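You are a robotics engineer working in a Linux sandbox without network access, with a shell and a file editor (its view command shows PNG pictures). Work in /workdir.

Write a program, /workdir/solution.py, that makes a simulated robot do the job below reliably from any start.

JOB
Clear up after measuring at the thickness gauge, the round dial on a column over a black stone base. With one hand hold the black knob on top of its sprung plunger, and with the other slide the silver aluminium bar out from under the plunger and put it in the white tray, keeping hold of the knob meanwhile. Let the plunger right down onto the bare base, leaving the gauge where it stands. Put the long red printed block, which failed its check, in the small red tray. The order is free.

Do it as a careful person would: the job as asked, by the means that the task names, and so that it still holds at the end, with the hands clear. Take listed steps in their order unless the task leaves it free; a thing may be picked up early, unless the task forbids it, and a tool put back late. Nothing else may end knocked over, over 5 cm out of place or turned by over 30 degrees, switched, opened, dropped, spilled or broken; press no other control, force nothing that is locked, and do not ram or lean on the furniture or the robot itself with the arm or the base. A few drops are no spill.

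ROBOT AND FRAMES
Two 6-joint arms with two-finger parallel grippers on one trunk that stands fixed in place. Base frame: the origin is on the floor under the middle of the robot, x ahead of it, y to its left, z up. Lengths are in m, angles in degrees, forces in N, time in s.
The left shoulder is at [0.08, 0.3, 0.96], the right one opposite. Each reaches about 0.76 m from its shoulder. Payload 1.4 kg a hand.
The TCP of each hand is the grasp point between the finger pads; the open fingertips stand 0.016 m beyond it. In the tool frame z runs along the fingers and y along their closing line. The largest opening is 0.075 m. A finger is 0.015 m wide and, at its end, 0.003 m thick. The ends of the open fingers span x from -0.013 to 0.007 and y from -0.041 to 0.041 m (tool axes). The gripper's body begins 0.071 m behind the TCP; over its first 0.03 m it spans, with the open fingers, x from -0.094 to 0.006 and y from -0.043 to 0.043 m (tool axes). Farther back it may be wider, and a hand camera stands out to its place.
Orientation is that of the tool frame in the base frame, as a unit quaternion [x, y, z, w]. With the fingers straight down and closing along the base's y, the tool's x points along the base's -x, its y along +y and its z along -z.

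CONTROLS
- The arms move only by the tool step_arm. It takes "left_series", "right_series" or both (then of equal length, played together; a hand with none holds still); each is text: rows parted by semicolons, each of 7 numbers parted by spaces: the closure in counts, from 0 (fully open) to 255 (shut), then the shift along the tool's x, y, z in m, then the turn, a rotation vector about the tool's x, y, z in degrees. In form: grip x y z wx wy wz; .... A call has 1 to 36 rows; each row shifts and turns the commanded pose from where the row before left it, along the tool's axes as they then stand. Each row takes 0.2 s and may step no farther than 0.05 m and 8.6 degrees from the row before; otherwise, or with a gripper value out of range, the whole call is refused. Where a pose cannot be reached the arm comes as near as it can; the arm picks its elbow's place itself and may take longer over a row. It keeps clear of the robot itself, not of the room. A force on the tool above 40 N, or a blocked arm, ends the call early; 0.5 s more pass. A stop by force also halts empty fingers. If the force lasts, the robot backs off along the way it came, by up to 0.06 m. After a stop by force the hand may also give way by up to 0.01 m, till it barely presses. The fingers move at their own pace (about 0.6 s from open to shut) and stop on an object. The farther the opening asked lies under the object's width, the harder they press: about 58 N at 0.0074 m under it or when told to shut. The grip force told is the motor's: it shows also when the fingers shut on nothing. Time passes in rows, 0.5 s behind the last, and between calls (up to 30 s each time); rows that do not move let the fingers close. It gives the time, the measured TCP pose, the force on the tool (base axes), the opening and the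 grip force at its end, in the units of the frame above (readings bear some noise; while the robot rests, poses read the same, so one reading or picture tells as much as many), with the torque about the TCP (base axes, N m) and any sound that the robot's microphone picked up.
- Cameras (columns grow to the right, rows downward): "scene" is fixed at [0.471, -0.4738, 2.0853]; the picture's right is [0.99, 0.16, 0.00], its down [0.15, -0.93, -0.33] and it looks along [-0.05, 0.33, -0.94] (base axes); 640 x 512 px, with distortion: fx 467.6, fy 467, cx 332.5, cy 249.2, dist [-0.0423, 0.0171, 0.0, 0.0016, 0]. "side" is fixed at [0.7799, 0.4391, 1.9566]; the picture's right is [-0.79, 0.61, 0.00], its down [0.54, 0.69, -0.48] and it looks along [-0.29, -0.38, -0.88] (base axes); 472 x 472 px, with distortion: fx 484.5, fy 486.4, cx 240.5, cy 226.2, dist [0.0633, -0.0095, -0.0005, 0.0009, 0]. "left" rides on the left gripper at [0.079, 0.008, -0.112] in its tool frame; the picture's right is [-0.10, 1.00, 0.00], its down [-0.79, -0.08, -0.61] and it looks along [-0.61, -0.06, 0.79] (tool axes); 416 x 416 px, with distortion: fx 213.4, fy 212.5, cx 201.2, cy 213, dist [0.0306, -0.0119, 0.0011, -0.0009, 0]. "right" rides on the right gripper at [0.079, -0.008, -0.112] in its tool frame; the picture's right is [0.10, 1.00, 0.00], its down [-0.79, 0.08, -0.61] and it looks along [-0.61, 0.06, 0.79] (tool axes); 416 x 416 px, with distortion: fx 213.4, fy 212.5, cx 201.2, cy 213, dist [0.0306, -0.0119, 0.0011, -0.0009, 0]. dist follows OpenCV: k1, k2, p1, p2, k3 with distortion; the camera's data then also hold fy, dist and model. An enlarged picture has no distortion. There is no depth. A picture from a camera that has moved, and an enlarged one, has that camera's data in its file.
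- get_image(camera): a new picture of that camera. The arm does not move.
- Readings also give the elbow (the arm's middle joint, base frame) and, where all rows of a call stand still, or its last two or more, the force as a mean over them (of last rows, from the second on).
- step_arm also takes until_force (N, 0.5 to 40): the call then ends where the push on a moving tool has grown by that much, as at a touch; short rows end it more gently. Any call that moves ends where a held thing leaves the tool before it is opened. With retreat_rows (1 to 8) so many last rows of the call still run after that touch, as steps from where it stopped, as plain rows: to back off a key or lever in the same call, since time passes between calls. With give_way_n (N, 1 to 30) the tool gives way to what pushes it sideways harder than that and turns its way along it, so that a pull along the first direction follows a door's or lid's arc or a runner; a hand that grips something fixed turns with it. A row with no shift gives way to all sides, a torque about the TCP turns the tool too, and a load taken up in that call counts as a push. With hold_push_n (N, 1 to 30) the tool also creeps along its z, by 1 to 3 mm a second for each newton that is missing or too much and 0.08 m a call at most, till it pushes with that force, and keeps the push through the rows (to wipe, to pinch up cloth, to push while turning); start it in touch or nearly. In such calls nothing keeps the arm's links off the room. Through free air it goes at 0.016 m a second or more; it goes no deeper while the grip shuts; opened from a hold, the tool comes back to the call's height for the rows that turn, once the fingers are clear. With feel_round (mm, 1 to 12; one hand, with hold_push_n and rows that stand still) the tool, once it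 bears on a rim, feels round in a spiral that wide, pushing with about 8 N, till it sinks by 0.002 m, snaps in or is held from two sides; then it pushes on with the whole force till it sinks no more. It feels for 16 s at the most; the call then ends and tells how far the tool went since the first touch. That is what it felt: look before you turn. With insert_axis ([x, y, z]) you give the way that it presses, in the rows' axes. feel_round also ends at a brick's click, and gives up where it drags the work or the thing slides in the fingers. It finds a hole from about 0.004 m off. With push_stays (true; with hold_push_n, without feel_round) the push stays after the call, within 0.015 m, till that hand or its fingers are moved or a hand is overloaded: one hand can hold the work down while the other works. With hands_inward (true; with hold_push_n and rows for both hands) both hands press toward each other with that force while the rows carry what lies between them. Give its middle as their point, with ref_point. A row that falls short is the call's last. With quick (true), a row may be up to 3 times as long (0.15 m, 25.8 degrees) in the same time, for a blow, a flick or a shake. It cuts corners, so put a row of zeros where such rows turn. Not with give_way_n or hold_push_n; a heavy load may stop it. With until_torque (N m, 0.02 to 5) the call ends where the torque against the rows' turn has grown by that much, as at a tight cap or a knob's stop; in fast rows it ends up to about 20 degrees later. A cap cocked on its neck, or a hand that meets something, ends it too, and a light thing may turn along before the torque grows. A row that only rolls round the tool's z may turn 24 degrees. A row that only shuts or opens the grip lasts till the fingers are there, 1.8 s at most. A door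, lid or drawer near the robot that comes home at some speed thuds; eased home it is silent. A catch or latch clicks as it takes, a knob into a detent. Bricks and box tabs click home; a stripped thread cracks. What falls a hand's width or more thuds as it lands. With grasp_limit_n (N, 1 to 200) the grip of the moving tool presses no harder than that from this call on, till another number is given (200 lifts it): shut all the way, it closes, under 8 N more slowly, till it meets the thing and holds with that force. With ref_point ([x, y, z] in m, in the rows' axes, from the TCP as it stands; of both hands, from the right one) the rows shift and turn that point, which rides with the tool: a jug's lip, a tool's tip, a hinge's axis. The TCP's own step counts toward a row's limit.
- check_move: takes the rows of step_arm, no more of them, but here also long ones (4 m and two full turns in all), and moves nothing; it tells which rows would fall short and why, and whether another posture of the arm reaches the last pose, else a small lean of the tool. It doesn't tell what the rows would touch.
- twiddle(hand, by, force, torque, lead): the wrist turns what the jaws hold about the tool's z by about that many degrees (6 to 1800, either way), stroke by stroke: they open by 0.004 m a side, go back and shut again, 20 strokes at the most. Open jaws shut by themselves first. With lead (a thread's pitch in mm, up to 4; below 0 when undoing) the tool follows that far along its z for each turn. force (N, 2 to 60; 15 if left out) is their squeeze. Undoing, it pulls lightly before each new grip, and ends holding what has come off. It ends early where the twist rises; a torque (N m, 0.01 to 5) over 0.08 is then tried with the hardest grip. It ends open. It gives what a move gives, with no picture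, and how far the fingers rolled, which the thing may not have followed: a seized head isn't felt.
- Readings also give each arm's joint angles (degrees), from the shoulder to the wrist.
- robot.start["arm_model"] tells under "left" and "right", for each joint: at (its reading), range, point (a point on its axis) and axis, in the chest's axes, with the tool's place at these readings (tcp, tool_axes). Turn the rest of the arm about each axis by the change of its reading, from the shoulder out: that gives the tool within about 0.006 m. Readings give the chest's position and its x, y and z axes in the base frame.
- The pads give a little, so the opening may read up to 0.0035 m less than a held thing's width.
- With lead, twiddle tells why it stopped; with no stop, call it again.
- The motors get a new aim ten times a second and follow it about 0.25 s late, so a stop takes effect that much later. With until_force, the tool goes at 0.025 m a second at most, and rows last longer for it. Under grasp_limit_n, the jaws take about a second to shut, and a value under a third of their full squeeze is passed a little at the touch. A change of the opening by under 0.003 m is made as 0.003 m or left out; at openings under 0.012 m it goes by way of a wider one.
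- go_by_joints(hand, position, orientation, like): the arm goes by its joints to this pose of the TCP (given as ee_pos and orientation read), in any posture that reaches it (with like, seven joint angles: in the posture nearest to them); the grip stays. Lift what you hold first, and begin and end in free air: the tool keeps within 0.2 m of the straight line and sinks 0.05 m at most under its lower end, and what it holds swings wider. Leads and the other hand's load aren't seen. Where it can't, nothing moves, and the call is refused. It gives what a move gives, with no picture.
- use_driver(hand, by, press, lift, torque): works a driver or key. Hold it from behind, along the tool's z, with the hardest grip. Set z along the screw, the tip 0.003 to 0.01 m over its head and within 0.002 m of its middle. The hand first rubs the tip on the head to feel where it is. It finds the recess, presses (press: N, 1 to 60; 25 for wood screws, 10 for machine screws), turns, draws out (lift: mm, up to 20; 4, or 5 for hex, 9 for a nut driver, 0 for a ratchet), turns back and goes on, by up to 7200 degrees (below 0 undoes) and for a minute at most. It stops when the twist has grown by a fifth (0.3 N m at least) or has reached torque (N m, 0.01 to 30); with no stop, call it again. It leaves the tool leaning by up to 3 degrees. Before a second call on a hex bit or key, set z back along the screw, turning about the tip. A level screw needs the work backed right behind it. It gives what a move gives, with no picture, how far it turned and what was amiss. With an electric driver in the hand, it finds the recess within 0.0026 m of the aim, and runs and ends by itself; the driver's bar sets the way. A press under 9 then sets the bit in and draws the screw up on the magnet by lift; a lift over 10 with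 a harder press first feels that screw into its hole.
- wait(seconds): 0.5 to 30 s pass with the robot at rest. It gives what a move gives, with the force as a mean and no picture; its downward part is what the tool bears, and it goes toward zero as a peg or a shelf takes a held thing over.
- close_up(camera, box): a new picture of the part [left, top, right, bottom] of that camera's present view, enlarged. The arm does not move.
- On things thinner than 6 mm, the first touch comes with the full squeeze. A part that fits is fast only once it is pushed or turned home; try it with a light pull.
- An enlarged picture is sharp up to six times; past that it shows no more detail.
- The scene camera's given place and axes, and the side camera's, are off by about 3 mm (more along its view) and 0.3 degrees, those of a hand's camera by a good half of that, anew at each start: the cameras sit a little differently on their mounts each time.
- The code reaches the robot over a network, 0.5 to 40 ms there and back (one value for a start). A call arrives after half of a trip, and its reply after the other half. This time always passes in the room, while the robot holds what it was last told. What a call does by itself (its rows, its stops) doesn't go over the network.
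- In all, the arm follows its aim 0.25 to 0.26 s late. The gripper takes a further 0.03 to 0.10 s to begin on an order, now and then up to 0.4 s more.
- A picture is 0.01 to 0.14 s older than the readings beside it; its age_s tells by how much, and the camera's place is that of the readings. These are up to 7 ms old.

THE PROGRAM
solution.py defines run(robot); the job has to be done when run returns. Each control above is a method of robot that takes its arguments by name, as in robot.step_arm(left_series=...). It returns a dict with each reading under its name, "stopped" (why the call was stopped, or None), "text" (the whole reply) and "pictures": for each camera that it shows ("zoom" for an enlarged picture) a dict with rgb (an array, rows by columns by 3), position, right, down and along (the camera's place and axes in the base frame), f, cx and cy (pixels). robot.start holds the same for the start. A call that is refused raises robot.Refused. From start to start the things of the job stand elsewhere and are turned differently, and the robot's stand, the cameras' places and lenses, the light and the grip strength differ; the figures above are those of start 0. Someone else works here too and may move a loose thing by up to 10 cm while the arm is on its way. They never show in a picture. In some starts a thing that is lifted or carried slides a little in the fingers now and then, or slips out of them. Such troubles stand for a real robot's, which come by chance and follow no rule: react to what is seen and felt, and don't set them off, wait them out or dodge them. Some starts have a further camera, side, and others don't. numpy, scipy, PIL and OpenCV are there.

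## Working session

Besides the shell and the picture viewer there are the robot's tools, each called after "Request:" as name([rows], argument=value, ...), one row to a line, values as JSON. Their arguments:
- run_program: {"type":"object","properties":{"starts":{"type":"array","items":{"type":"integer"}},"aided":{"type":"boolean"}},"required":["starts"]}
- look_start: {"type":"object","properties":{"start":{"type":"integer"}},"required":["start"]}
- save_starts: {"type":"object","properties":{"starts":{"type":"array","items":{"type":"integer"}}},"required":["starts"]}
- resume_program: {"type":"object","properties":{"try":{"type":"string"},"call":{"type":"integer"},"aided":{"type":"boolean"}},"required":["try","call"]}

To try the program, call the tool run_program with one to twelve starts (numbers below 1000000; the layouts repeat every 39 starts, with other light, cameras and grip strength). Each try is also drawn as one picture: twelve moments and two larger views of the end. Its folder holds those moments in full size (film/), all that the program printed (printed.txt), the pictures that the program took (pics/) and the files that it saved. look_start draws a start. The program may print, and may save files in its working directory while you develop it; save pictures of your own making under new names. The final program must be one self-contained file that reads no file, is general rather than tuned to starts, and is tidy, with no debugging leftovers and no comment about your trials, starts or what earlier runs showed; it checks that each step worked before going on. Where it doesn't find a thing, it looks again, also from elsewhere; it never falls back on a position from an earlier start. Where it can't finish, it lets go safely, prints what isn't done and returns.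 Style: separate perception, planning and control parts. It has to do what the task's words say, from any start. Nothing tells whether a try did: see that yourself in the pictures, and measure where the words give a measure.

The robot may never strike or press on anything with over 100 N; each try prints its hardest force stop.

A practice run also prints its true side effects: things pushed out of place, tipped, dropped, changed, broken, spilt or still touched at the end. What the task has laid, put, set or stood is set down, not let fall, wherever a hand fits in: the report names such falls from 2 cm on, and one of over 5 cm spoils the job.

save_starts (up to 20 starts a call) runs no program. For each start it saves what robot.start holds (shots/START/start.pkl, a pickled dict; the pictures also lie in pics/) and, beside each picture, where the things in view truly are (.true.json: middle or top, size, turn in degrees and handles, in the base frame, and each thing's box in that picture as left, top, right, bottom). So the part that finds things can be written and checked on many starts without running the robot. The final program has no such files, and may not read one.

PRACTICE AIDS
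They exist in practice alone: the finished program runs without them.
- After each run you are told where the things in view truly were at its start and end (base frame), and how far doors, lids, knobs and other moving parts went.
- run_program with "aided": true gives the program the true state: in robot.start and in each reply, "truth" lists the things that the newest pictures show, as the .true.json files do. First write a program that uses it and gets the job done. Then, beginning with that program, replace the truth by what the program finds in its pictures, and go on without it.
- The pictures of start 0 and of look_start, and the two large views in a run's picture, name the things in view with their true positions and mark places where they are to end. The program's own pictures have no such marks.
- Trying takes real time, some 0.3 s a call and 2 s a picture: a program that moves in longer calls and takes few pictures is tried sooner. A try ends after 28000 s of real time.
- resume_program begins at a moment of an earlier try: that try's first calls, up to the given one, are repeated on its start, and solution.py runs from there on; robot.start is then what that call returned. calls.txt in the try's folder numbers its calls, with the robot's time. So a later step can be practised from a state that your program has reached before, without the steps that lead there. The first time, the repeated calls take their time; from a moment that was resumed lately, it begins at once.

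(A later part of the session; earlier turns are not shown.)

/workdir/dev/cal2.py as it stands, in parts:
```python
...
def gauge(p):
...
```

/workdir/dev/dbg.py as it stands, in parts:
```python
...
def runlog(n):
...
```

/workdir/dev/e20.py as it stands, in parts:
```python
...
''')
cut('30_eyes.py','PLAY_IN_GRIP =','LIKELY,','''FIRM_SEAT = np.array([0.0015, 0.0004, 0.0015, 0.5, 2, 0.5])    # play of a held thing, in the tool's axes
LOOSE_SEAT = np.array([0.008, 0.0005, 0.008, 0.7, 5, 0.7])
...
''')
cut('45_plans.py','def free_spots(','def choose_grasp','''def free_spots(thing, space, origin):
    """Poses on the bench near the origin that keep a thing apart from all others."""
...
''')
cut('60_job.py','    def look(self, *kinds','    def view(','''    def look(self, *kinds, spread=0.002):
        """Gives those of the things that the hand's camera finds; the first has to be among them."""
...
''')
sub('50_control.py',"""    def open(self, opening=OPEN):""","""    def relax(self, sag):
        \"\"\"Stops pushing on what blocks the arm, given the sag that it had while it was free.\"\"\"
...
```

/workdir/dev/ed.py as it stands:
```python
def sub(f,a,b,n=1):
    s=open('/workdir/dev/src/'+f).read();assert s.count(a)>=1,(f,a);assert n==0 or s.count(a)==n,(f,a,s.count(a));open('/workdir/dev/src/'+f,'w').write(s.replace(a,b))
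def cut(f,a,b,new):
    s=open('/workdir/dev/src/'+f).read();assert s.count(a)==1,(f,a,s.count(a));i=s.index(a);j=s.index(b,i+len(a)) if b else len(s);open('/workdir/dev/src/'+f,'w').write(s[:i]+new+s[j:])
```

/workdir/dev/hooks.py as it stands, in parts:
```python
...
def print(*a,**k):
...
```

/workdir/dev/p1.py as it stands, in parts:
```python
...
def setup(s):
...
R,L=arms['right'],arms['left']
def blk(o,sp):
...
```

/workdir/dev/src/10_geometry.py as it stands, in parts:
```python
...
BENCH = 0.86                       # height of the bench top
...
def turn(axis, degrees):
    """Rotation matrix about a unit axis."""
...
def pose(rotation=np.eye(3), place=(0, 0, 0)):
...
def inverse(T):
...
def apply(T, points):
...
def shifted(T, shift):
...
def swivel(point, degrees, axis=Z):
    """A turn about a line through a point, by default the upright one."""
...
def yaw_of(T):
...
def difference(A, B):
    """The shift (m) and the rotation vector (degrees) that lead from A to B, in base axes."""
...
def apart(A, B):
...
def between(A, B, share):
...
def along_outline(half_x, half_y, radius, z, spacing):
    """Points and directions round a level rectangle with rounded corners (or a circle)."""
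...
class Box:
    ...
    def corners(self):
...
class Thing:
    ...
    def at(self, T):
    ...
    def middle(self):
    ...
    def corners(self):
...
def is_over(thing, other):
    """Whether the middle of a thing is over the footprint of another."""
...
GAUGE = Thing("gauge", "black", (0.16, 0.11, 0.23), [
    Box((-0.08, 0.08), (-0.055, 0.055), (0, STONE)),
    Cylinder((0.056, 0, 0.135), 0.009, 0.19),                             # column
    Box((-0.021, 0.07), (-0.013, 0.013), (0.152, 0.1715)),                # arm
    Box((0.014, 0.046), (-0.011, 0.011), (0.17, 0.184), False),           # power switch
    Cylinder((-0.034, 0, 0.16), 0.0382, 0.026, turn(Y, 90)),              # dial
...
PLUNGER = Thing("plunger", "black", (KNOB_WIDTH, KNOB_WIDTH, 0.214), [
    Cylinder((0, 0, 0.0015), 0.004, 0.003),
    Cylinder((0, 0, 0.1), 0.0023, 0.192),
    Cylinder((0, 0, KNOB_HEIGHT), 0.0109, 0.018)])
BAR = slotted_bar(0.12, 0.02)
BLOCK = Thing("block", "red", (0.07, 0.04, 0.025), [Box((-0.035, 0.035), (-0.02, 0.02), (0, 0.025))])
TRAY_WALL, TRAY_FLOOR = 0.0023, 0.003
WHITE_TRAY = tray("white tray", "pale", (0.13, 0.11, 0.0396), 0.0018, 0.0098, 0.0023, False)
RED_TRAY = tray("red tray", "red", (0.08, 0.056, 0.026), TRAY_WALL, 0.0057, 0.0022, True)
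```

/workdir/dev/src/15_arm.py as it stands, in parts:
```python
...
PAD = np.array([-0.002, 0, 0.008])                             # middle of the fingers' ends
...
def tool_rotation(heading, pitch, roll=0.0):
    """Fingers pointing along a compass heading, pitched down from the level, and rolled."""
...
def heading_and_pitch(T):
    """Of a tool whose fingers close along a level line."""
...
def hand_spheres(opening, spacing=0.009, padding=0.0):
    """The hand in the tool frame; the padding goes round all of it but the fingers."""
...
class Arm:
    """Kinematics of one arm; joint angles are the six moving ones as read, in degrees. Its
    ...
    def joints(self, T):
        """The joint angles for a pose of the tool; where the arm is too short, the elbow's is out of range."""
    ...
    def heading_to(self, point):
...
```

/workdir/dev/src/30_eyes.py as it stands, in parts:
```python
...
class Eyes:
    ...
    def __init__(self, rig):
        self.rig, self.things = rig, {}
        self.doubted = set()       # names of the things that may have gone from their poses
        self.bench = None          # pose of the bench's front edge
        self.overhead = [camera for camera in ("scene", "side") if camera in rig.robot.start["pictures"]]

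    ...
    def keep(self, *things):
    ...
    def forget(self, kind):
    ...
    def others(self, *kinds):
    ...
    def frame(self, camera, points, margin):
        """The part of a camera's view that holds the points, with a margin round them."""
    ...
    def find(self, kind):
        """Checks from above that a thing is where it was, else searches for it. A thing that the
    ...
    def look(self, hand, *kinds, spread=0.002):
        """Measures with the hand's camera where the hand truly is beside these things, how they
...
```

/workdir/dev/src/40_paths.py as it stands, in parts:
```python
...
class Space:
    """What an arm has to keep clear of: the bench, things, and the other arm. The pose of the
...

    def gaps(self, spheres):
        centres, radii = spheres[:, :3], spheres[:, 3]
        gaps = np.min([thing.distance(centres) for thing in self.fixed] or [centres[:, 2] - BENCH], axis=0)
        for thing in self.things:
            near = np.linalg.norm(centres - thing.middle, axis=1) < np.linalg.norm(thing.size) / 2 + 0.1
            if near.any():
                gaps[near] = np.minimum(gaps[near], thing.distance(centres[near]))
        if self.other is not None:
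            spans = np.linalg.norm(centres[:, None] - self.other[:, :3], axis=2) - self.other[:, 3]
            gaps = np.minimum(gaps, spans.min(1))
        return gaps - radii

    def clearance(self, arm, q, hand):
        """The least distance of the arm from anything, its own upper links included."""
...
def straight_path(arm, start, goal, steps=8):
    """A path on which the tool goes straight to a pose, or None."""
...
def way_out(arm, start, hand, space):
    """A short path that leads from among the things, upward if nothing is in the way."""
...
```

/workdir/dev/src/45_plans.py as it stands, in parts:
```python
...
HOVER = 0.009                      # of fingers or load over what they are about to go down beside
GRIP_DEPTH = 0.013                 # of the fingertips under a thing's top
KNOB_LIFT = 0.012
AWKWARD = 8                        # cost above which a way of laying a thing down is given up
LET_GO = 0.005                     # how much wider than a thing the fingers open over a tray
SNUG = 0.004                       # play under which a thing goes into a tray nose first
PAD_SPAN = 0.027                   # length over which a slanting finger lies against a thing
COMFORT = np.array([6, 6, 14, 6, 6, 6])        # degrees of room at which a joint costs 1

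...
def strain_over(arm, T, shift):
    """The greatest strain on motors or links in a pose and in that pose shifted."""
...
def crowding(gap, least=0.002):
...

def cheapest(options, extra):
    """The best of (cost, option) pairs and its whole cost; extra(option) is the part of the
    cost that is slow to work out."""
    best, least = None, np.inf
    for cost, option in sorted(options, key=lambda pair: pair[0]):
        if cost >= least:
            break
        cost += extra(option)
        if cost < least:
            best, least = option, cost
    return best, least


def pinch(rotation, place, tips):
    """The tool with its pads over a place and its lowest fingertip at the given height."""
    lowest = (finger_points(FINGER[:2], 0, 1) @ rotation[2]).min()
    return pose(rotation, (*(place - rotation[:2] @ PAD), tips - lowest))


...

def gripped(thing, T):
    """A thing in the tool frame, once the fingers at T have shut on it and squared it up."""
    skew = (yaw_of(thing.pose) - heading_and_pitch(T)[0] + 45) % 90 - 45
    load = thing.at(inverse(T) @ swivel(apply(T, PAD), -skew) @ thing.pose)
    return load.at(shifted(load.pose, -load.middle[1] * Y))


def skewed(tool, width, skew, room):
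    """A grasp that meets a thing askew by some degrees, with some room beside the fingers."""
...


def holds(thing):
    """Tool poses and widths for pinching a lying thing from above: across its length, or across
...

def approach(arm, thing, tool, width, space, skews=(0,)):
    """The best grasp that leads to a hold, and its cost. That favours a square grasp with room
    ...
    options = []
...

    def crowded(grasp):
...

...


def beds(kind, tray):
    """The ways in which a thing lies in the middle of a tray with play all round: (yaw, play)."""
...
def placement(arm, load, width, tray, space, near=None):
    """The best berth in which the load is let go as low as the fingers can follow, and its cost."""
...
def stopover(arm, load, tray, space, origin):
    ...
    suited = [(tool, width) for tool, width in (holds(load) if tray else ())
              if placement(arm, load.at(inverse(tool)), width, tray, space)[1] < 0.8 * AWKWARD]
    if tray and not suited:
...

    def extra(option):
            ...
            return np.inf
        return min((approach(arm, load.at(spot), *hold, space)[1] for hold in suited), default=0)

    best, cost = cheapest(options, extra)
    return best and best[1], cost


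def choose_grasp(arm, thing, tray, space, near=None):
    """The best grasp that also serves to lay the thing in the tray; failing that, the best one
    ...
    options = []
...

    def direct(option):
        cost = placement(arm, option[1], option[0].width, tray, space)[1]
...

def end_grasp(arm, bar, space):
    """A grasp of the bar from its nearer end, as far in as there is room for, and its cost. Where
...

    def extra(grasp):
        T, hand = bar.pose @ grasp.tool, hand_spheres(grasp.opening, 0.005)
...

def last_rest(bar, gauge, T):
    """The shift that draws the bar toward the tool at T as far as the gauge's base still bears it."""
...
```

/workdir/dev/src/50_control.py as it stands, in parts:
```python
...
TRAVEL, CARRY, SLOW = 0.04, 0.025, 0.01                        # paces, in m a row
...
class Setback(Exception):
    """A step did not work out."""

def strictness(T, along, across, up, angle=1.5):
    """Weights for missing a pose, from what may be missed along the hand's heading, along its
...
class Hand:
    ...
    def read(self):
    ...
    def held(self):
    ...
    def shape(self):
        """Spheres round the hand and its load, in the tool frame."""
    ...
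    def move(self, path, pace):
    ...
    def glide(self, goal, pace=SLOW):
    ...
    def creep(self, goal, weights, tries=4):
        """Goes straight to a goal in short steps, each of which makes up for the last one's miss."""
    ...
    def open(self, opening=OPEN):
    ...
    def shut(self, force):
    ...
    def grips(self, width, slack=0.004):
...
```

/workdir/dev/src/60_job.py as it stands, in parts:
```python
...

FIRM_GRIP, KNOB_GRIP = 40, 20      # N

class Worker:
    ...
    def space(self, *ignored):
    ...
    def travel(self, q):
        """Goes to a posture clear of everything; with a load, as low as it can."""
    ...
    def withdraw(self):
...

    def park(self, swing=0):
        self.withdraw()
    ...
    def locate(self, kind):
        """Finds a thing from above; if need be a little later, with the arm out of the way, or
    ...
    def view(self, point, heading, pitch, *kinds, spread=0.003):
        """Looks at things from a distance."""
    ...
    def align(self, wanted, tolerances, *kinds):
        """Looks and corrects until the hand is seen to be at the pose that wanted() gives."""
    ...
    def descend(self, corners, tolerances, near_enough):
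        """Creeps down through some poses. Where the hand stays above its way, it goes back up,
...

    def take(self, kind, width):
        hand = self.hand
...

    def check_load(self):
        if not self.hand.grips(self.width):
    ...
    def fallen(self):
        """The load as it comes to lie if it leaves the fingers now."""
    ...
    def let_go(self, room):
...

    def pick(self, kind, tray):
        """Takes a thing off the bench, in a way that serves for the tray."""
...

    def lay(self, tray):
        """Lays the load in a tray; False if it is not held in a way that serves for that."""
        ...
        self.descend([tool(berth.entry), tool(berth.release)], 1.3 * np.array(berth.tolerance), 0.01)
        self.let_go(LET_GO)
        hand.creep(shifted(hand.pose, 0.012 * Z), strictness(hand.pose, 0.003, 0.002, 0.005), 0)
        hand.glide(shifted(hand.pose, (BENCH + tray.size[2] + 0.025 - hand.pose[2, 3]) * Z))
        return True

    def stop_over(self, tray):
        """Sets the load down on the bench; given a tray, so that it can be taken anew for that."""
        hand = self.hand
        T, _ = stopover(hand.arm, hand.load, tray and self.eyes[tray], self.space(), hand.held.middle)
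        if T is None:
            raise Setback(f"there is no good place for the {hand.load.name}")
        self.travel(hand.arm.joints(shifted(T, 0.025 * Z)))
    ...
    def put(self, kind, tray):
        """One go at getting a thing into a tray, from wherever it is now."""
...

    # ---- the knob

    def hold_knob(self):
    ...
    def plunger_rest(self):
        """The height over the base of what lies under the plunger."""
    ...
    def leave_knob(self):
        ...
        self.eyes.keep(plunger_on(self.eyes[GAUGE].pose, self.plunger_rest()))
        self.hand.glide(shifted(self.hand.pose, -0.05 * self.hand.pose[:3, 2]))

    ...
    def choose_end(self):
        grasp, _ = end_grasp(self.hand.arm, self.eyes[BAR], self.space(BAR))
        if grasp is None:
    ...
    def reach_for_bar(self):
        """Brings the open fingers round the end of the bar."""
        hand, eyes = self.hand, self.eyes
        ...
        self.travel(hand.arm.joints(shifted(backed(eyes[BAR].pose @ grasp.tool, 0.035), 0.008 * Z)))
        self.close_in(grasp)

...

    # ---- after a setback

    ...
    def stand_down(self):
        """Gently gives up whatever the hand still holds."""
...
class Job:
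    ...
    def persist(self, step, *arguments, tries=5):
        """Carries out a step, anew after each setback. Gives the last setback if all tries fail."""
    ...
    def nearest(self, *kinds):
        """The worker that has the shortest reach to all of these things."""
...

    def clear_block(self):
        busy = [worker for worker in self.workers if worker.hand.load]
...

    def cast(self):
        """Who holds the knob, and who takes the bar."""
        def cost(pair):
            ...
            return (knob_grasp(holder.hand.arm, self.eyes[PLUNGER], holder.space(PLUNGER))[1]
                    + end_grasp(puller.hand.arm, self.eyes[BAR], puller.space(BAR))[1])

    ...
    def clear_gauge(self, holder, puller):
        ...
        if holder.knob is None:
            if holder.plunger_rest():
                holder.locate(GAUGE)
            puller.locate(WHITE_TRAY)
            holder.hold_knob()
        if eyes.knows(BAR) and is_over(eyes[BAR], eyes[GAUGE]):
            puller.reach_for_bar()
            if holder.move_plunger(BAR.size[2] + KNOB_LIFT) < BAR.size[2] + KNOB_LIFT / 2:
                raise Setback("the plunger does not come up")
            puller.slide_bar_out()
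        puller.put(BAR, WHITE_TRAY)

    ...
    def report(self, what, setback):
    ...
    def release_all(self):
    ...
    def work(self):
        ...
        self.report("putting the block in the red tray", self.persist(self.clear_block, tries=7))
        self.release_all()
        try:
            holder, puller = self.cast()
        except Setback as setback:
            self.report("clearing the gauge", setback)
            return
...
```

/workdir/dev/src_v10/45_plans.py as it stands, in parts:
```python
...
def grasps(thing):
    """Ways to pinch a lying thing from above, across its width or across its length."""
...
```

```bash
cd /workdir/dev; export OMP_NUM_THREADS=1; python - <<'E'
from dbg import *
L=runlog('013_start155')
for f in L['follow']:
    if f[0]=='left' and 128<f[1]<165: print('%.1f'%f[1],np.round(f[2][-1][:4],1),np.round(f[3][:4]-f[2][-1][:4],1),np.round(f[5][:4],1))
for k,e in enumerate(L['fits']):
    if e['cam']=='left' and 33<=k<=46:
        T,Tr,q,o=e['hands']['left'];print(k,np.round(q,1),np.round(Arm('left').joints(T)-q,1),np.round(1000*(T-Tr)[:3,3],1))
E
```

```text
128.2 [12.3 62.4 33.1 70.3] [ 0.2  0.2 -1.3  0.2] [-0.  -0.2  0.9 -0.7]
129.5 [13.1 63.1 31.4 69.5] [-0.2  0.8 -1.4  1.2] [ 0.1 -0.7  1.9 -1.6]
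130.5 [13.7 64.5 29.3 69.7] [ 0.1 -0.3  0.9 -0.7] [ 0.1 -0.5  1.2 -1.1]
131.4 [14.2 64.8 29.3 68.2] [ 0.   0.6 -1.3  0.7] [ 0.1 -0.9  2.1 -1.6]
132.3 [14.8 66.2 27.1 68.3] [-0.  -0.7  1.5 -1. ] [ 0.1 -0.4  1.1 -0.9]
133.2 [15.4 66.4 27.5 66.7] [ 0.1  0.6 -1.6  1. ] [ 0.  -0.9  2.2 -1.5]
134.6 [15.5 67.1 25.7 66.9] [-0.   1.7 -1.9  1.3] [ 0.1 -2.1  3.  -2.5]
135.5 [15.5 68.6 23.3 67.9] [ 0.1 -1.5  2.6 -2. ] [-0.  -1.1  1.2 -1.1]
136.5 [15.5 67.1 26.  66. ] [ 0.  -3.3  4.3 -2.8] [-0.   1.3 -1.8  0.9]
137.6 [15.7 64.2 31.  63.1] [ 0.   2.2 -3.2  1.3] [-0.  -0.2  0.4 -0.1]
138.5 [15.6 66.3 27.7 64.7] [-0.   1.5 -2.1  1.3] [-0.  -1.3  1.9 -1. ]
139.5 [15.5 67.6 25.3 66.2] [ 0.1  0.3 -0.6  0.9] [-0.1 -1.4  2.3 -1.7]
140.4 [15.6 67.8 24.5 66.9] [ 0.  -2.9  4.1 -3. ] [-0.1  0.6 -0.5  0.4]
141.5 [15.7 65.2 29.2 64. ] [-0.1  1.4 -2.2  0.8] [-0.  -0.4  1.  -0.1]
142.8 [15.5 66.4 26.7 65. ] [ 0.1 -1.1  2.1 -0.5] [-0.1  0.4 -0.5  0.2]
143.9 [15.5 65.3 28.7 64.1] [-0.1  0.3 -0.7  0. ] [-0.   0.2 -0.   0.2]
144.8 [15.6 65.6 28.  64.3] [ 0.   1.8 -3.1  2.6] [-0.1 -1.1  2.2 -1.6]
145.7 [15.6 67.3 24.6 66.6] [-0.  -1.9  2.8 -2.2] [-0.1  0.2  0.2 -0.1]
146.7 [15.7 65.6 27.8 64.6] [-0.   0.4  0.9 -0.2] [-0.  -0.  -0.4  0. ]
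147.6 [15.6 65.7 28.1 64.2] [ 0.1  0.4 -1.2  0.4] [-0.1 -0.3  0.4 -0.3]
148.9 [15.7 66.2 27.2 65. ] [ 0.   1.5 -2.6  1.9] [-0.1 -1.4  2.3 -1.6]
149.9 [15.6 67.7 24.4 66.8] [ 0.  -1.3  2.9 -2.6] [-0.1 -0.5  0.3  0.1]
150.8 [15.6 66.4 27.3 64.6] [-0.  -0.1  0.6 -0.2] [-0.1 -0.4 -0.1  0.3]
151.7 [15.6 66.2 27.7 64.5] [ 0.   0.3 -0.2  0.4] [-0.1 -0.7  0.   0. ]
152.7 [15.6 66.4 27.3 64.8] [ 0.1 -0.7 -0.7  0.3] [-0.1 -0.2  0.5 -0.2]
153.6 [15.7 66.  27.2 65.2] [-0.  -0.5  1.7 -0.6] [-0.1  0.2 -0.7  0.2]
154.5 [15.6 65.5 28.8 64.1] [ 0.   2.1 -3.7  1.7] [-0.1 -1.2  1.9 -1. ]
155.4 [15.7 67.5 24.9 66.2] [-0.   0.   0.7 -0.1] [-0.1 -1.3  1.5 -0.9]
156.9 [15.6 67.4 25.3 65.9] [-0.  -0.9  0.3 -0.4] [-0.1 -0.7  1.2 -0.6]
157.8 [15.7 66.7 26.  65.6] [-0.1 -0.2  1.5 -0.4] [-0.1 -0.5  0.2 -0.3]
158.9 [15.6 66.5 27.2 64.9] [ 0.1 -1.1  0.4 -0.6] [-0.1  0.2 -0.   0.1]
159.9 [15.8 65.7 28.1 64.4] [-0.2  1.4 -1.4  1.1] [ 0.  -0.8  1.  -0.7]
160.8 [15.7 66.9 26.3 65.3] [ 0.1 -2.1  3.  -2.3] [-0.   0.7 -1.1  1. ]
161.7 [15.7 65.  29.7 63.2] [ 0.   1.4 -1.7  1.5] [-0.  -0.3  0.1 -0.1]
162.8 [15.7 66.2 27.6 64.4] [ 0.   2.4 -4.5  3.3] [-0.  -2.   3.  -2.4]
163.9 [15.7 68.5 22.8 67.6] [ 0.  -2.1  2.1 -2.3] [-0.  -0.5  1.5 -0.8]
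33 [ 12.7  37.3  65.1  52.1  46.8 -54. ] [ 0.  0. -0.  0. -0. -0.] [-0.  0. -0.]
34 [ 12.5  62.6  31.8  70.5  32.7 -66.3] [  0.9 -11.1  20.1 -14.4   1.7  -0.1] [-7.8 -3.1  3.8]
35 [ 15.4  67.   25.9  67.7  32.7 -61.1] [  1.5 -14.3  27.1 -18.1   2.5   0.2] [-14.   -5.1   1.4]
36 [ 15.6  66.6  27.   64.9  32.9 -59.4] [  1.2 -14.7  28.1 -17.8   2.3  -0.6] [-17.2  -1.4   0.1]
37 [ 15.7  66.1  26.9  64.7  33.4 -59.2] [  1.2 -14.4  28.3 -17.8   2.4  -0.4] [-18.5  -1.4  -4.3]
38 [ 15.6  67.5  25.6  66.1  33.3 -59.1] [  1.2 -15.3  29.4 -18.6   2.3  -0.5] [-17.7  -1.7  -0.8]
39 [ 15.7  66.4  24.9  65.2  33.5 -59.5] [  1.2 -15.7  30.  -18.8   2.3  -0.6] [-17.8  -1.3  -0.2]
40 [ 11.9  43.8  64.   39.9  35.3 -45.6] [ 1.  -8.3 14.6 -9.8  2.2 -1.4] [-20.6   0.4  -1.4]
41 [ 11.4  62.7  32.4  70.7  32.3 -67. ] [  1.2 -12.7  23.3 -16.2   2.3   0.2] [-13.2  -3.9   2. ]
42 [ 15.   68.4  23.7  68.8  32.2 -61.2] [  1.4 -16.2  30.7 -19.5   2.8   0. ] [-17.4  -2.8   0.8]
43 [ 11.   43.3  63.2  43.4  35.4 -48. ] [  0.9  -9.1  15.1 -10.    2.6  -1.1] [-20.7   2.4   0.8]
44 [ 11.6  60.6  38.   64.1  29.5 -64.1] [  1.  -12.6  23.  -16.    2.2   0.2] [-16.9  -1.7   1.9]
45 [ 15.5  60.7  41.1  55.2  29.6 -57.8] [  1.  -11.8  21.6 -15.2   2.4   0.2] [-16.9   0.4   2.5]
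46 [ 12.3  61.3  39.9  61.   28.  -63. ] [  0.7 -12.   22.3 -15.7   1.9   0. ] [-16.4   1.    1.1]
```

```bash
cd /workdir/dev; export OMP_NUM_THREADS=1 OPENBLAS_NUM_THREADS=1; cat cal1.py | head -8; cat > f1.py <<'E'
from p1 import *
for s in(4,7):
    o,sp=setup(s);W=o['white tray'];print(s,W.middle,yaw_of(W.pose))
    for pitch in(34,26):
      for inset in(0.012,0.03):
        tool=pinch(tool_rotation(180,pitch),np.array([0.06-inset,0]),0.005);ld=BAR.at(inverse(tool))
        out=[]
        for d in(0,0.02,0.038,0.06,0.08,0.1):
            best=(np.inf,)
            for spin in(0,-11,11,-22,22):
                u=L.root-W.middle;u[2]=0;u/=np.linalg.norm(u)
                o['white tray']=W.at(shifted(swivel(W.middle,spin)@W.pose,d*u))
                b,c=placement(L,ld,0.02,o['white tray'],sp('bar'))
                if b:
                    T=o['white tray'].pose@b.release@inverse(ld.pose);best=min(best,(c,spin,heading_and_pitch(T)[1],L.joints(T)[2],1000*(BAR.at(b.release).middle[2]-0.013)))
            out.append('%.0f: '%(1000*d)+('-' if len(best)==1 else 'c%.1f s%d p%.0f e%.0f f%.0f'%best))
        print(pitch,inset,' | '.join(out))
for s in(7,32,4):
    o,sp=setup(s);W=o['red tray'];print(s,W.middle,yaw_of(W.pose),o['block'].middle)
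    for d in(0,0.02,0.038):
        out=[]
        for spin in(0,-11,11,-22,22):
            u=R.root-W.middle;u[2]=0;u/=np.linalg.norm(u)
            o['red tray']=W.at(shifted(swivel(W.middle,spin)@W.pose,d*u))
            c=min((placement(R,BLOCK.at(inverse(t)),w,o['red tray'],sp('block'))[1],w*1000,heading_and_pitch(t)[1]) for t,w in holds(BLOCK) if heading_and_pitch(t)[1]<60 and abs(heading_and_pitch(t)[0]-45)<50)
            out.append('%d: c%.1f w%.0f p%.0f'%(spin,*c))
        print(d,' | '.join(out))
E
python f1.py
```

```text
from dbg import *
arms={h:Arm(h) for h in('left','right')}
rp=lambda r,h:pose(Rotation.from_quat(r[h+'_orientation']).as_matrix(),r[h+'_ee_pos'])
def cover(pic,r,cam):
    for h,A in arms.items():
        T=rp(r,h);w=r[h+'_grip_width']
        for sd in(-1,1):
            pic.fill(pic.covered,apply(T,finger_points(FINGER,w,sd)))
4 [ 0.699  -0.152   0.8798] 67.0
34 0.012 0: - | 20: - | 38: - | 60: - | 80: c3.6 s22 p39 e45 f20 | 100: c2.9 s22 p39 e56 f18
34 0.03 0: - | 20: - | 38: - | 60: - | 80: c3.5 s22 p34 e42 f16 | 100: c2.5 s22 p39 e49 f13
26 0.012 0: - | 20: - | 38: - | 60: c3.7 s22 p31 e49 f21 | 80: c2.9 s22 p36 e50 f15 | 100: c2.6 s22 p36 e62 f15
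26 0.03 0: - | 20: - | 38: - | 60: c4.5 s22 p31 e40 f17 | 80: c3.0 s22 p31 e50 f15 | 100: c2.2 s22 p36 e54 f11
7 [ 0.656  -0.219   0.8798] -93.00000000000003
34 0.012 0: - | 20: - | 38: - | 60: - | 80: c3.2 s11 p39 e47 f18 | 100: c2.8 s11 p39 e60 f18
34 0.03 0: - | 20: - | 38: - | 60: - | 80: c2.9 s22 p34 e50 f16 | 100: c2.2 s22 p39 e50 f11
26 0.012 0: - | 20: - | 38: c8.1 s22 p31 e37 f21 | 60: c3.6 s11 p31 e54 f21 | 80: c2.7 s11 p36 e54 f15 | 100: c2.5 s11 p36 e65 f15
26 0.03 0: - | 20: - | 38: - | 60: c3.6 s22 p31 e43 f15 | 80: c2.9 s22 p31 e57 f15 | 100: c2.0 s22 p36 e57 f10
7 [ 0.596 -0.72   0.873] -164.0 [ 0.665  -0.595   0.8725]
0 0: cinf w40 p34 | -11: c4.0 w40 p34 | 11: c5.2 w70 p34 | -22: c3.2 w40 p39 | 22: c3.3 w70 p34
0.02 0: c4.8 w70 p34 | -11: c3.3 w40 p39 | 11: c3.2 w70 p34 | -22: c2.9 w40 p44 | 22: c3.1 w70 p34
0.038 0: c3.2 w70 p34 | -11: c3.0 w40 p44 | 11: c3.0 w70 p39 | -22: c2.8 w40 p44 | 22: c2.9 w70 p39
32 [ 0.647 -0.713  0.873] 24.000000000000004 [ 0.554  -0.512   0.8725]
0 0: cinf w40 p34 | -11: cinf w40 p34 | 11: cinf w40 p34 | -22: cinf w40 p34 | 22: cinf w40 p34
0.02 0: cinf w40 p34 | -11: cinf w40 p34 | 11: cinf w40 p34 | -22: c4.0 w40 p34 | 22: c29.4 w70 p34
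0.038 0: cinf w40 p34 | -11: c4.5 w40 p34 | 11: c3.5 w70 p34 | -22: c3.4 w40 p34 | 22: c3.2 w70 p34
4 [ 0.621 -0.712  0.873] 180.0 [ 0.622  -0.587   0.8725]
0 0: c3.8 w40 p34 | -11: c3.3 w40 p39 | 11: cinf w40 p34 | -22: c3.1 w40 p39 | 22: cinf w40 p34
0.02 0: c3.3 w40 p39 | -11: c3.0 w40 p44 | 11: c4.1 w40 p34 | -22: c2.8 w40 p44 | 22: cinf w40 p34
0.038 0: c3.0 w40 p44 | -11: c2.8 w40 p44 | 11: c3.5 w40 p34 | -22: c2.7 w40 p49 | 22: c3.3 w70 p34
```

```bash
cd /workdir/dev; cp -r src src_v12; cat > e21.py <<'E'
from ed import *
P='45_plans.py';J='60_job.py'
cut(P,'def cheapest(','def pinch(','''def cheapest(options, extra, floor=0.0):
    """The best of (cost, option) pairs and its whole cost; extra(option) is the part of the
    cost that is slow to work out, and seldom under the floor."""
    best, least = None, np.inf
    for cost, option in sorted(options, key=lambda pair: pair[0]):
        if cost + floor >= least:
            break
        cost += extra(option)
        if cost < least:
            best, least = option, cost
    return best, least


''')
cut(P,'def gripped(','def skewed(','''def gripped(thing, T, grasp):
    """A thing in the tool frame, once the fingers at T have shut on it and squared it up."""
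    skew = (yaw_of(thing.pose) - heading_and_pitch(T)[0] + 45) % 90 - 45
    load = inverse(T) @ swivel(apply(T, PAD), -skew) @ thing.pose
    return thing.at(shifted(load, -apply(load @ grasp.tool, PAD)[1] * Y))


''')
sub(P,'def approach(arm, thing, tool, width, space, skews=(0,)):','def approach(arm, thing, tool, width, space, skews=SKEWS):')
sub(P,"COMFORT = np","SKEWS = (0, -10, 10, -20, 20, -30, 30)         # by which the fingers may meet a thing and turn it\nCOMFORT = np")
sub(P,"approach(arm, load.at(spot), *hold, space)[1]","approach(arm, load.at(spot), *hold, space, (0,))[1]")
sub(P,"    best, cost = cheapest(options, extra)\n    return best and best[1], cost","    best, cost = cheapest(options, extra, 2.5)\n    return best and best[1], cost")
sub(P,"AWKWARD = 8                        # cost above which a way of laying a thing down is given up","HANDY, AWKWARD = 6.4, 8            # costs up to which a way of laying a thing down is planned, and kept")
sub(P,"0.8 * AWKWARD","HANDY",0)
cut(P,'def choose_grasp(','    def direct(','''def grasps(arm, thing, space):
    """All ways of taking a lying thing: their cost, the grasp, and the thing in the tool frame."""
    for tool, width in holds(thing):
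        grasp, cost = approach(arm, thing, tool, width, space)
        if grasp:
            yield cost, grasp, thing.at(inverse(tool))


def choose_grasp(arm, thing, tray, space, near=None):
    """The best grasp that also serves to lay the thing in the tray; failing that, the best one
    that serves for a stopover; or None."""
    options = [(cost + (0 if near is None else apart(thing.pose @ grasp.tool, near)[1] / 15), (grasp, load))
               for cost, grasp, load in grasps(arm, thing, space)]

''')
cut(P,'def end_grasp(','    def extra(grasp):','''def last_rest(bar, gauge, way):
    """The shift that draws the bar this way as far as the gauge's base still bears it, or None
    if it is about there."""
    bounds = gauge.size[:2] / 2 - 0.012
    wanted = apply(inverse(gauge.pose), bar.middle + 0.1 * way)
    shift = apply(gauge.pose, (*np.clip(wanted[:2], -bounds, bounds), wanted[2])) - bar.middle
    return shift if np.linalg.norm(shift) > 0.012 else None


def end_grasp(arm, bar, gauge, space):
    """A grasp of the bar from its nearer end, and its cost. Where the arm cannot line up with the
    bar, it is askew. The grasp that is kept for the tray is as far in as there is room for."""
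    end = np.sign((arm.root - bar.middle) @ bar.pose[:3, 0])
    heading = 90 + 90 * end
    swing = np.clip((arm.heading_to(bar.middle) - yaw_of(bar.pose) - heading + 180) % 360 - 180, -42, 42)
    care = 1.0 if (bar.middle - gauge.middle) @ bar.pose[:3, 0] * end > 0.025 else 0.3
    options = []
    for pitch, inset, share in itertools.product(range(8, 52, 2), np.arange(0.012, 0.05, 0.004), (0, 0.4, 0.7, 0.85, 1)):
        tool = pinch(tool_rotation(heading, pitch), np.array([end * (bar.size[0] / 2 - inset), 0]), 0.005)
        grasp = skewed(tool, bar.size[1], share * swing, 0.02)
        T = bar.pose @ grasp.tool
        poise = 25 * (0.05 - inset) + min((pitch - 39) ** 2 / 64, abs(pitch - 39) / 8)
        options.append((strain_over(arm, T, 0.05 * np.cross(Z, T[:3, 1])) + 8 * share + care * poise, grasp))

''')
s=open('src/'+P).read();s=s[:s.rindex('def last_rest(')];open('src/'+P,'w').write(s+'''def extraction(arm, bar, gauge, space):
    """The cost of taking the bar off the gauge, its last grasp, and the bar in the tool frame."""
    total = 0.0
    for _ in range(2):
        grasp, cost = end_grasp(arm, bar, gauge, space)
        if grasp is None:
            return np.inf, None, None
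        T = bar.pose @ grasp.tool
        load, total = gripped(bar, T, grasp), total + cost
        shift = last_rest(load.at(T @ load.pose), gauge, np.cross(Z, T[:3, 1]))
        if shift is None:
            break
        bar = load.at(shifted(T, shift) @ load.pose)
    return total, grasp, load


# ======================================================================================
# Planning: sliding a tray within reach
# ======================================================================================

def in_place(T, home):
    """Whether a tray has gone so little from its place that it may be left there."""
    distance, angle = apart(T, home)
    return distance < 0.042 and angle < 25


def wall_grasp(arm, tray, goal, space):
    """The best grasp of a wall for sliding a tray to the goal, and its cost."""
    options, hand = [], hand_spheres(0.03, padding=0.004)
    for heading, side, inset, pitch in itertools.product((0, 90, 180, 270), (-1, 1), (0.028, 0.04), range(29, 90, 6)):
        rotation = turn(Z, heading)[:2, :2]
        along, across = np.abs(tray.size[:2] @ rotation) / 2
        place = rotation @ (inset - along, side * (across - TRAY_WALL / 2))
        tool = pinch(tool_rotation(heading, pitch), place, tray.size[2] - GRIP_DEPTH)
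        cost = strain_over(arm, goal @ tool, 0.03 * Z)
        if cost < np.inf:
            grasp, more = approach(arm, tray, tool, TRAY_WALL, space.including(tray))
            options.append((cost + more, (grasp, arm.joints(goal @ tool))))
    best, cost = cheapest(options, lambda option: crowding(space.clearance(arm, option[1], hand)))
    return best and best[0], cost


def slides_freely(tray, goal, space):
    """Whether a tray stays on the bench and apart from other things on its way to the goal."""
    rim = along_outline(*tray.size[:2] / 2, 0.005, 0.01, 0.01)[:, :3]

    def room(T):
        points = apply(T, rim)
        return min(apply(inverse(space.bench), points)[:, 0].min(),
                   *(thing.distance(points).min() for thing in space.things))

    return min(room(between(tray.pose, goal, share)) for share in (0.25, 0.5, 0.75, 1)) > min(room(tray.pose), 0.01) - 0.001


def tray_places(arm, tray, home, loads, space):
    """Poses near its home in which a tray serves for one of the loads, as grasps() gives them,
    with their costs. A tray that its load fills has to stay in place: it could not be slid back."""
    snug = beds(loads[0][2], tray)[0][1] < SNUG
    for distance, bearing, spin in itertools.product((0.02, 0.035, 0.08, 0.11, 0.14), (0, -25, 25), range(-44, 45, 11)):
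        way = -turn(Z, arm.heading_to(home[:3, 3]) + bearing)[:, 0]
        T = shifted(swivel(home[:3, 3], spin) @ home, distance * way)
        if (in_place(T, home) or not snug) and slides_freely(tray, T, space):
            there = space.including(tray.at(T))
            laying = [(cost, placement(arm, load, grasp.width, tray.at(T), there)[1]) for cost, grasp, load in loads]
            cost = min((sum(pair) for pair in laying if pair[1] < HANDY), default=np.inf)
            yield cost + 3 * distance + abs(spin) / 200 + 3 * (not in_place(T, home)), T


''')
sub('40_paths.py','''    def gaps(self, spheres):''','''    def including(self, thing):
        return Space(self.things + [thing], self.bench, self.other)

    def gaps(self, spheres):''')
sub('30_eyes.py','''        self.bench = None          # pose of the bench's front edge
''','''        self.homes = {}            # of the trays that have been slid: where they stood
        self.bench = None          # pose of the bench's front edge
''')
sub('50_control.py','''def strictness(''','''class OutOfReach(Setback):
    """A thing cannot be got into its tray where that stands."""


def strictness(''')
sub(J,'FIRM_GRIP, KNOB_GRIP = 40, 20      # N','FIRM_GRIP, LIGHT_GRIP = 40, 20     # N')
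sub(J,'KNOB_GRIP','LIGHT_GRIP')
sub(J,'''    def park(self''','''    def depart(self, shift):
        """Glides away from a place by a shift or, if the arm cannot, by some other way out."""
        hand = self.hand
        path = straight_path(hand.arm, hand.joints, shifted(hand.pose, shift))
        hand.move(path or way_out(hand.arm, hand.joints, hand.shape(), self.space()), SLOW)

    def park(self''')
cut(J,'    def take(self','    def check_load','''    def take(self, kind, grasp, force=FIRM_GRIP):
        hand = self.hand
        hand.shut(force)
        if not hand.grips(grasp.width):
            raise Setback(f"the {kind.name} is not squarely between the fingers")
        hand.load, self.width = gripped(self.eyes[kind], hand.pose, grasp), grasp.width
        self.eyes.forget(kind)

''')
cut(J,'    def pick(self','    def lay(','''    def reach_down(self, grasp, *scene):
        """Brings the open fingers down round the last of these things, which lies in the first."""
        hand, eyes, kind = self.hand, self.eyes, scene[-1]
        above = GRIP_DEPTH + HOVER + max(BENCH + scene[0].size[2] - eyes[kind].corners()[:, 2].max(), 0)
        across = np.clip((grasp.opening - grasp.width) / 6, 0.0008, 0.002)

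        def over(height):
            return shifted(eyes[kind].pose @ grasp.tool, height * Z)

        hand.open(grasp.opening)
        self.travel(hand.arm.joints(over(above + HOVER / 2)))
        self.look(*scene)
        self.align(lambda: over(above), (0.003, across, 0.003), *scene)
        self.descend([over(0)], (0.003, 1.5 * across), 0.006)

    def pick(self, kind, tray):
        """Takes a lying thing, in a way that serves for the tray."""
        hand, eyes = self.hand, self.eyes

        def choose(near=None):
            grasp = choose_grasp(hand.arm, eyes[kind], eyes[tray], self.space(kind), near)
            if grasp is None:
                raise OutOfReach(f"the {kind.name} or the {tray.name} is out of reach")
            return grasp

        first, scene = choose(), [tray] * is_over(eyes[kind], eyes[tray]) + [kind]
        hand.open()
        self.view(eyes[kind].middle, *heading_and_pitch(eyes[kind].pose @ first.tool), *scene)
        if not eyes.find(tray):
            raise Setback(f"the {tray.name} is not where it was")
        grasp = choose(near=eyes[kind].pose @ first.tool)
        self.reach_down(grasp, *scene)
        self.take(kind, grasp)
        self.depart((scene[0].size[2] + 0.008) * Z)

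''')
sub(J,'''        self.let_go(LET_GO)
        hand.creep(shifted(hand.pose, 0.012 * Z), strictness(hand.pose, 0.003, 0.002, 0.005), 0)
        hand.glide(shifted(hand.pose, (BENCH + tray.size[2] + 0.025 - hand.pose[2, 3]) * Z))
        return True
''','''        self.let_go(LET_GO)
        self.rise_from(tray)
        return True

    def rise_from(self, tray):
        hand = self.hand
        hand.creep(shifted(hand.pose, 0.012 * Z), strictness(hand.pose, 0.003, 0.002, 0.005), 0)
        self.depart((BENCH + tray.size[2] + 0.025 - hand.pose[2, 3]) * Z)
''')
sub(J,'''            raise Setback(f"there is no good place for the {hand.load.name}")''','''            raise OutOfReach(f"there is no good place for the {hand.load.name}")''')
sub(J,'''    # ---- the knob
''','''    def slide_tray(self, tray, offset):
        """Pinches a wall of a tray and slides it to a pose, given in the frame of its home."""
        hand, eyes = self.hand, self.eyes

        def goal():
            return eyes.homes.get(tray.name, eyes[tray].pose) @ offset

        def choose():
            grasp, _ = wall_grasp(hand.arm, eyes[tray], goal(), self.space(tray))
            if grasp is None:
                raise Setback(f"the {tray.name} is out of reach")
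            return grasp

        heading, pitch = heading_and_pitch(eyes[tray].pose @ choose().tool)
        hand.open()
        self.withdraw()
        self.view(eyes[tray].middle, heading, pitch, tray)
        grasp = choose()
        self.reach_down(grasp, tray)
        stood = eyes[tray]
        contents = [thing for thing in eyes.others(tray) if is_over(thing, stood)]
        eyes.homes.setdefault(tray.name, stood.pose)
        place = eyes.homes[tray.name] @ offset
        self.take(tray, grasp, LIGHT_GRIP)
        try:
            T = shifted(place @ inverse(hand.held.pose) @ hand.pose, 0.001 * Z)
            hand.creep(T, strictness(T, 0.003, 0.003, 0.002), 3)
        finally:
            eyes.keep(self.fallen())
            eyes.keep(*(thing.at(eyes[tray].pose @ inverse(stood.pose) @ thing.pose) for thing in contents))
            hand.open(0.02)
        self.rise_from(tray)
        self.look(tray, spread=0.004)
        if max(np.divide(apart(eyes[tray].pose, place), (0.015, 10))) > 1:
            raise Setback(f"the {tray.name} has not come along")

    # ---- the knob
''')
sub(J,'''        self.hand.glide(shifted(self.hand.pose, -0.05 * self.hand.pose[:3, 2]))''','''        self.depart(-0.05 * self.hand.pose[:3, 2])''')
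sub(J,"end_grasp(self.hand.arm, self.eyes[BAR], self.space(BAR))","end_grasp(self.hand.arm, self.eyes[BAR], self.eyes[GAUGE], self.space(BAR))")
cut(J,'        self.close_in(grasp)','    # ---- after a setback','''        return self.close_in()

    def close_in(self):
        hand, eyes = self.hand, self.eyes
        self.look(GAUGE, BAR, PLUNGER)
        grasp = self.choose_end()
        if grasp.opening > hand.opening + 0.003:
            hand.open(grasp.opening)
        self.align(lambda: eyes[BAR].pose @ grasp.tool, (0.002, 0.0015, 0.002), GAUGE, BAR, PLUNGER)
        return grasp

    def slide_bar_out(self, grasp):
        """Draws the bar as far as the base bears it, takes it anew nearer to its middle and draws
        it clear of the plunger."""
        hand, eyes = self.hand, self.eyes
        self.take(BAR, grasp)
        shift = last_rest(hand.held, eyes[GAUGE], np.cross(Z, hand.pose[:3, 1]))
        if shift is not None:
            hand.creep(shifted(hand.pose, shift + 0.002 * Z), strictness(hand.pose, 0.003, 0.002, 0.002), 2)
            self.let_go(0.02)
            self.take(BAR, self.close_in())
        start, back = hand.pose, np.cross(Z, hand.pose[:3, 1])
        way = max(((eyes[PLUNGER].middle - hand.held.corners()) @ back).max(), 0) + 0.016
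        hand.creep(shifted(start, way * back + 0.004 * Z), strictness(start, 0.003, 0.002, 0.002), 0)
        self.depart(0.024 * back + 0.012 * Z)

''')
sub(J,'''"""Brings the open fingers round the end of the bar."""''','''"""Brings the open fingers round the end of the bar; gives the grasp."""''')
cut(J,'    def clear_block(self):','    def cast(self','''    def slider(self, tray, goal):
        """The free worker for which it is easiest to slide a tray to a pose, and the cost."""
        free = [worker for worker in self.workers if worker.knob is None]
        return cheapest([(0, worker) for worker in free],
                        lambda worker: wall_grasp(worker.hand.arm, self.eyes[tray], goal, worker.space(tray))[1])

    def slide(self, tray, goal):
        worker, _ = self.slider(tray, goal)
        if worker is None:
            raise Setback(f"the {tray.name} is out of reach")
        worker.slide_tray(tray, inverse(self.eyes.homes.get(tray.name, self.eyes[tray].pose)) @ goal)
        worker.park()

    def fetch(self, tray, user, loads, hindrance=lambda tray: 0):
        """Has a tray slid to where a worker can lay one of the loads in it."""
        home = self.eyes.homes.get(tray.name, self.eyes[tray].pose)
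        places = tray_places(user.hand.arm, self.eyes[tray], home, loads, user.space(tray))
        goal, _ = cheapest(places, lambda T: hindrance(tray.at(T)) + self.slider(tray, T)[1] / 4, 1.5)
        if goal is None:
            raise Setback(f"the {tray.name} cannot be brought within reach")
        self.slide(tray, goal)

    def stow(self, worker, kind, tray):
        """One go at getting a thing into its tray, which is slid nearer if it has to be."""
        try:
            worker.put(kind, tray)
        except OutOfReach:
            worker.stand_down()
            loads = sorted(grasps(worker.hand.arm, self.eyes[kind], worker.space(kind)), key=lambda way: way[0])
            if not loads:
                raise Setback(f"the {kind.name} is out of reach") from None
            self.fetch(tray, worker, loads[:24])
            worker.put(kind, tray)

    def clear_block(self):
        busy = [worker for worker in self.workers if worker.hand.load]
        self.stow(busy[0] if busy else self.nearest(BLOCK, RED_TRAY), BLOCK, RED_TRAY)

    def ready_tray(self, puller):
        """Sees to it that the bar, as it comes off the gauge, can be laid in the white tray."""
        arm, eyes = puller.hand.arm, self.eyes
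        tray, rest = eyes[WHITE_TRAY], puller.space(BAR, WHITE_TRAY)

        def drawing(tray):
            return extraction(arm, eyes[BAR], eyes[GAUGE], rest.including(tray))

        cost, grasp, load = drawing(tray)
        farther = tray.at(shifted(tray.pose, 0.012 * turn(Z, arm.heading_to(tray.middle))[:, 0]))
        if grasp and placement(arm, load, grasp.width, farther, rest.including(farther))[1] > HANDY:
            self.fetch(WHITE_TRAY, puller, [(0, grasp, load)], lambda tray: drawing(tray)[0] - cost)

    def put_back(self, tray):
        """Slides a tray back to where it stood, unless it is near enough to that."""
        home = self.eyes.homes.get(tray.name)
        if home is not None and not in_place(self.eyes[tray].pose, home):
            self.slide(tray, home)

''')
sub(J,"end_grasp(puller.hand.arm, self.eyes[BAR], puller.space(BAR))[1]","end_grasp(puller.hand.arm, self.eyes[BAR], self.eyes[GAUGE], puller.space(BAR))[1]")
sub(J,'''            if holder.plunger_rest():
                holder.locate(GAUGE)
            puller.locate(WHITE_TRAY)
''','''            puller.locate(WHITE_TRAY)
            if holder.plunger_rest():
                holder.locate(GAUGE)
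                self.ready_tray(puller)
''')
sub(J,'''            puller.reach_for_bar()
''','''            grasp = puller.reach_for_bar()
''')
sub(J,'''            puller.slide_bar_out()
        puller.put(BAR, WHITE_TRAY)''','''            puller.slide_bar_out(grasp)
        self.stow(puller, BAR, WHITE_TRAY)''')
sub(J,'''            self.release_all()
            for worker in self.workers:
                self.report(f"drawing back''','''            self.release_all()
            for tray in (WHITE_TRAY, RED_TRAY):
                self.report(f"sliding the {tray.name} back", self.persist(self.put_back, tray, tries=3))
            for worker in self.workers:
                self.report(f"drawing back''')
E
python e21.py && cat > p3.py <<'E'
from p1 import *
for s in map(int,sys.argv[1:]):
    o,sp=setup(s);t=time.time()
    T=o['red tray']
    if choose_grasp(R,o['block'],T,sp('block')) is None:
        loads=sorted(grasps(R,o['block'],sp('block')),key=lambda w:w[0]);print(s,'grasps',[(round(c,1),g.width,*np.round(heading_and_pitch(g.tool))) for c,g,l in loads[:4]],len(loads))
        if loads:
            goal,c=cheapest(tray_places(R,T,T.pose,loads[:24],sp('red tray')),lambda G:wall_grasp(R,T,G,sp('red tray'))[1]/4,1.5)
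            if goal is not None:
                g,c2=wall_grasp(R,T,goal,sp('red tray'));print('  red',c,difference(T.pose,goal),'pinch %.1f'%c2,heading_and_pitch(g.tool),g.opening,R.joints(T.pose@g.tool),'%.0fs'%(time.time()-t))
                o['red tray']=T.at(goal);print('  ',blk(o,sp))
    W=o['white tray'];rest=sp('bar','white tray');t=time.time()
    dr=lambda W:extraction(L,o['bar'],o['gauge'],rest.including(W))
    c,g,ld=dr(W)
    if not g: print(s,'no bar');continue
    far=W.at(shifted(W.pose,0.012*turn(Z,L.heading_to(W.middle))[:,0]));pc=placement(L,ld,.02,far,rest.including(far))[1]
    print(s,'bar %.1f place %.1f'%(c,pc),np.round(heading_and_pitch(g.tool)),'%.0f'%(1000*apply(g.tool,PAD)[0]))
    if pc>HANDY:
        goal,c2=cheapest(tray_places(L,W,W.pose,[(0,g,ld)],sp('white tray')),lambda G:dr(W.at(G))[0]-c+min(wall_grasp(A,W,G,sp('white tray'))[1] for A in(L,R))/4,1.5)
        if goal is not None:
            print('  white %.1f'%c2,difference(W.pose,goal),[wall_grasp(A,W,goal,sp('white tray'))[1] for A in(L,R)],[wall_grasp(A,W.at(goal),W.pose,sp('white tray'))[1] for A in(L,R)],'%.0fs'%(time.time()-t))
            c,g,ld=dr(W.at(goal));b,pc=placement(L,ld,.02,W.at(goal),rest.including(W.at(goal)));print('  bar %.1f place %.1f fall %.0f'%(c,pc,1000*(BAR.at(b.release).middle[2]-0.013)))
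E
sed -i 's/ld=gripped(o\[.block.\],o\[.block.\].pose@g.tool)/ld=gripped(o["block"],o["block"].pose@g.tool,g)/' p1.py
export OMP_NUM_THREADS=1 OPENBLAS_NUM_THREADS=1; python p3.py 4 32 17 36 > /tmp/a.txt 2>&1 & python p3.py 7 18 38 22 > /tmp/b.txt 2>&1; wait; cat /tmp/a.txt /tmp/b.txt
```

```text
4 bar 11.6 place inf [ 0. 34.] -48
  white 6.0 (array([-0.1143,  0.0808,  0.    ]), array([ 0.,  0., 22.])) [inf, np.float64(2.247459169565069)] [inf, np.float64(2.2322938978020392)] 33s
  bar 11.6 place 1.9 fall 12
32 grasps [(np.float64(0.6), np.float64(0.04), np.float64(180.0), np.float64(54.0)), (np.float64(0.6), np.float64(0.04), np.float64(180.0), np.float64(59.0)), (np.float64(0.6), np.float64(0.04), np.float64(180.0), np.float64(49.0)), (np.float64(0.7), np.float64(0.04), np.float64(180.0), np.float64(44.0))] 25
32 bar 11.6 place 2.0 [ 0. 34.] -48
17 grasps [] 0
17 no bar
36 bar 3.2 place 1.4 [ 0. 38.] -12
7 grasps [(np.float64(1.9), np.float64(0.04), np.float64(10.0), np.float64(39.0)), (np.float64(3.4), np.float64(0.04), np.float64(20.0), np.float64(39.0)), (np.float64(8.1), np.float64(0.04), np.float64(30.0), np.float64(44.0))] 3
  red 6.600408781603392 (array([-0.0157,  0.0123,  0.    ]), array([  0.,   0., -22.])) pinch 4.2 [160.  35.] 0.03827480520188206 [-43.2524  63.496   42.4596  26.1653  58.7811 -25.1112] 4s
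   c 3.5 w40 sk 10 p 39 x-19 room 34 > p 27 room 55 fall 17
7 bar 13.4 place inf [ 0. 30.] -48
  white 6.0 (array([-0.1056,  0.0919,  0.    ]), array([0., 0., 0.])) [inf, np.float64(2.0391590857068906)] [inf, np.float64(2.094883124818879)] 39s
  bar 13.4 place 2.1 fall 13
18 bar 1.3 place 3.0 [ 0. 38.] -16
38 bar 1.6 place 1.1 [ 0. 38.] -16
22 bar 1.8 place 1.1 [ 0. 38.] -16
```

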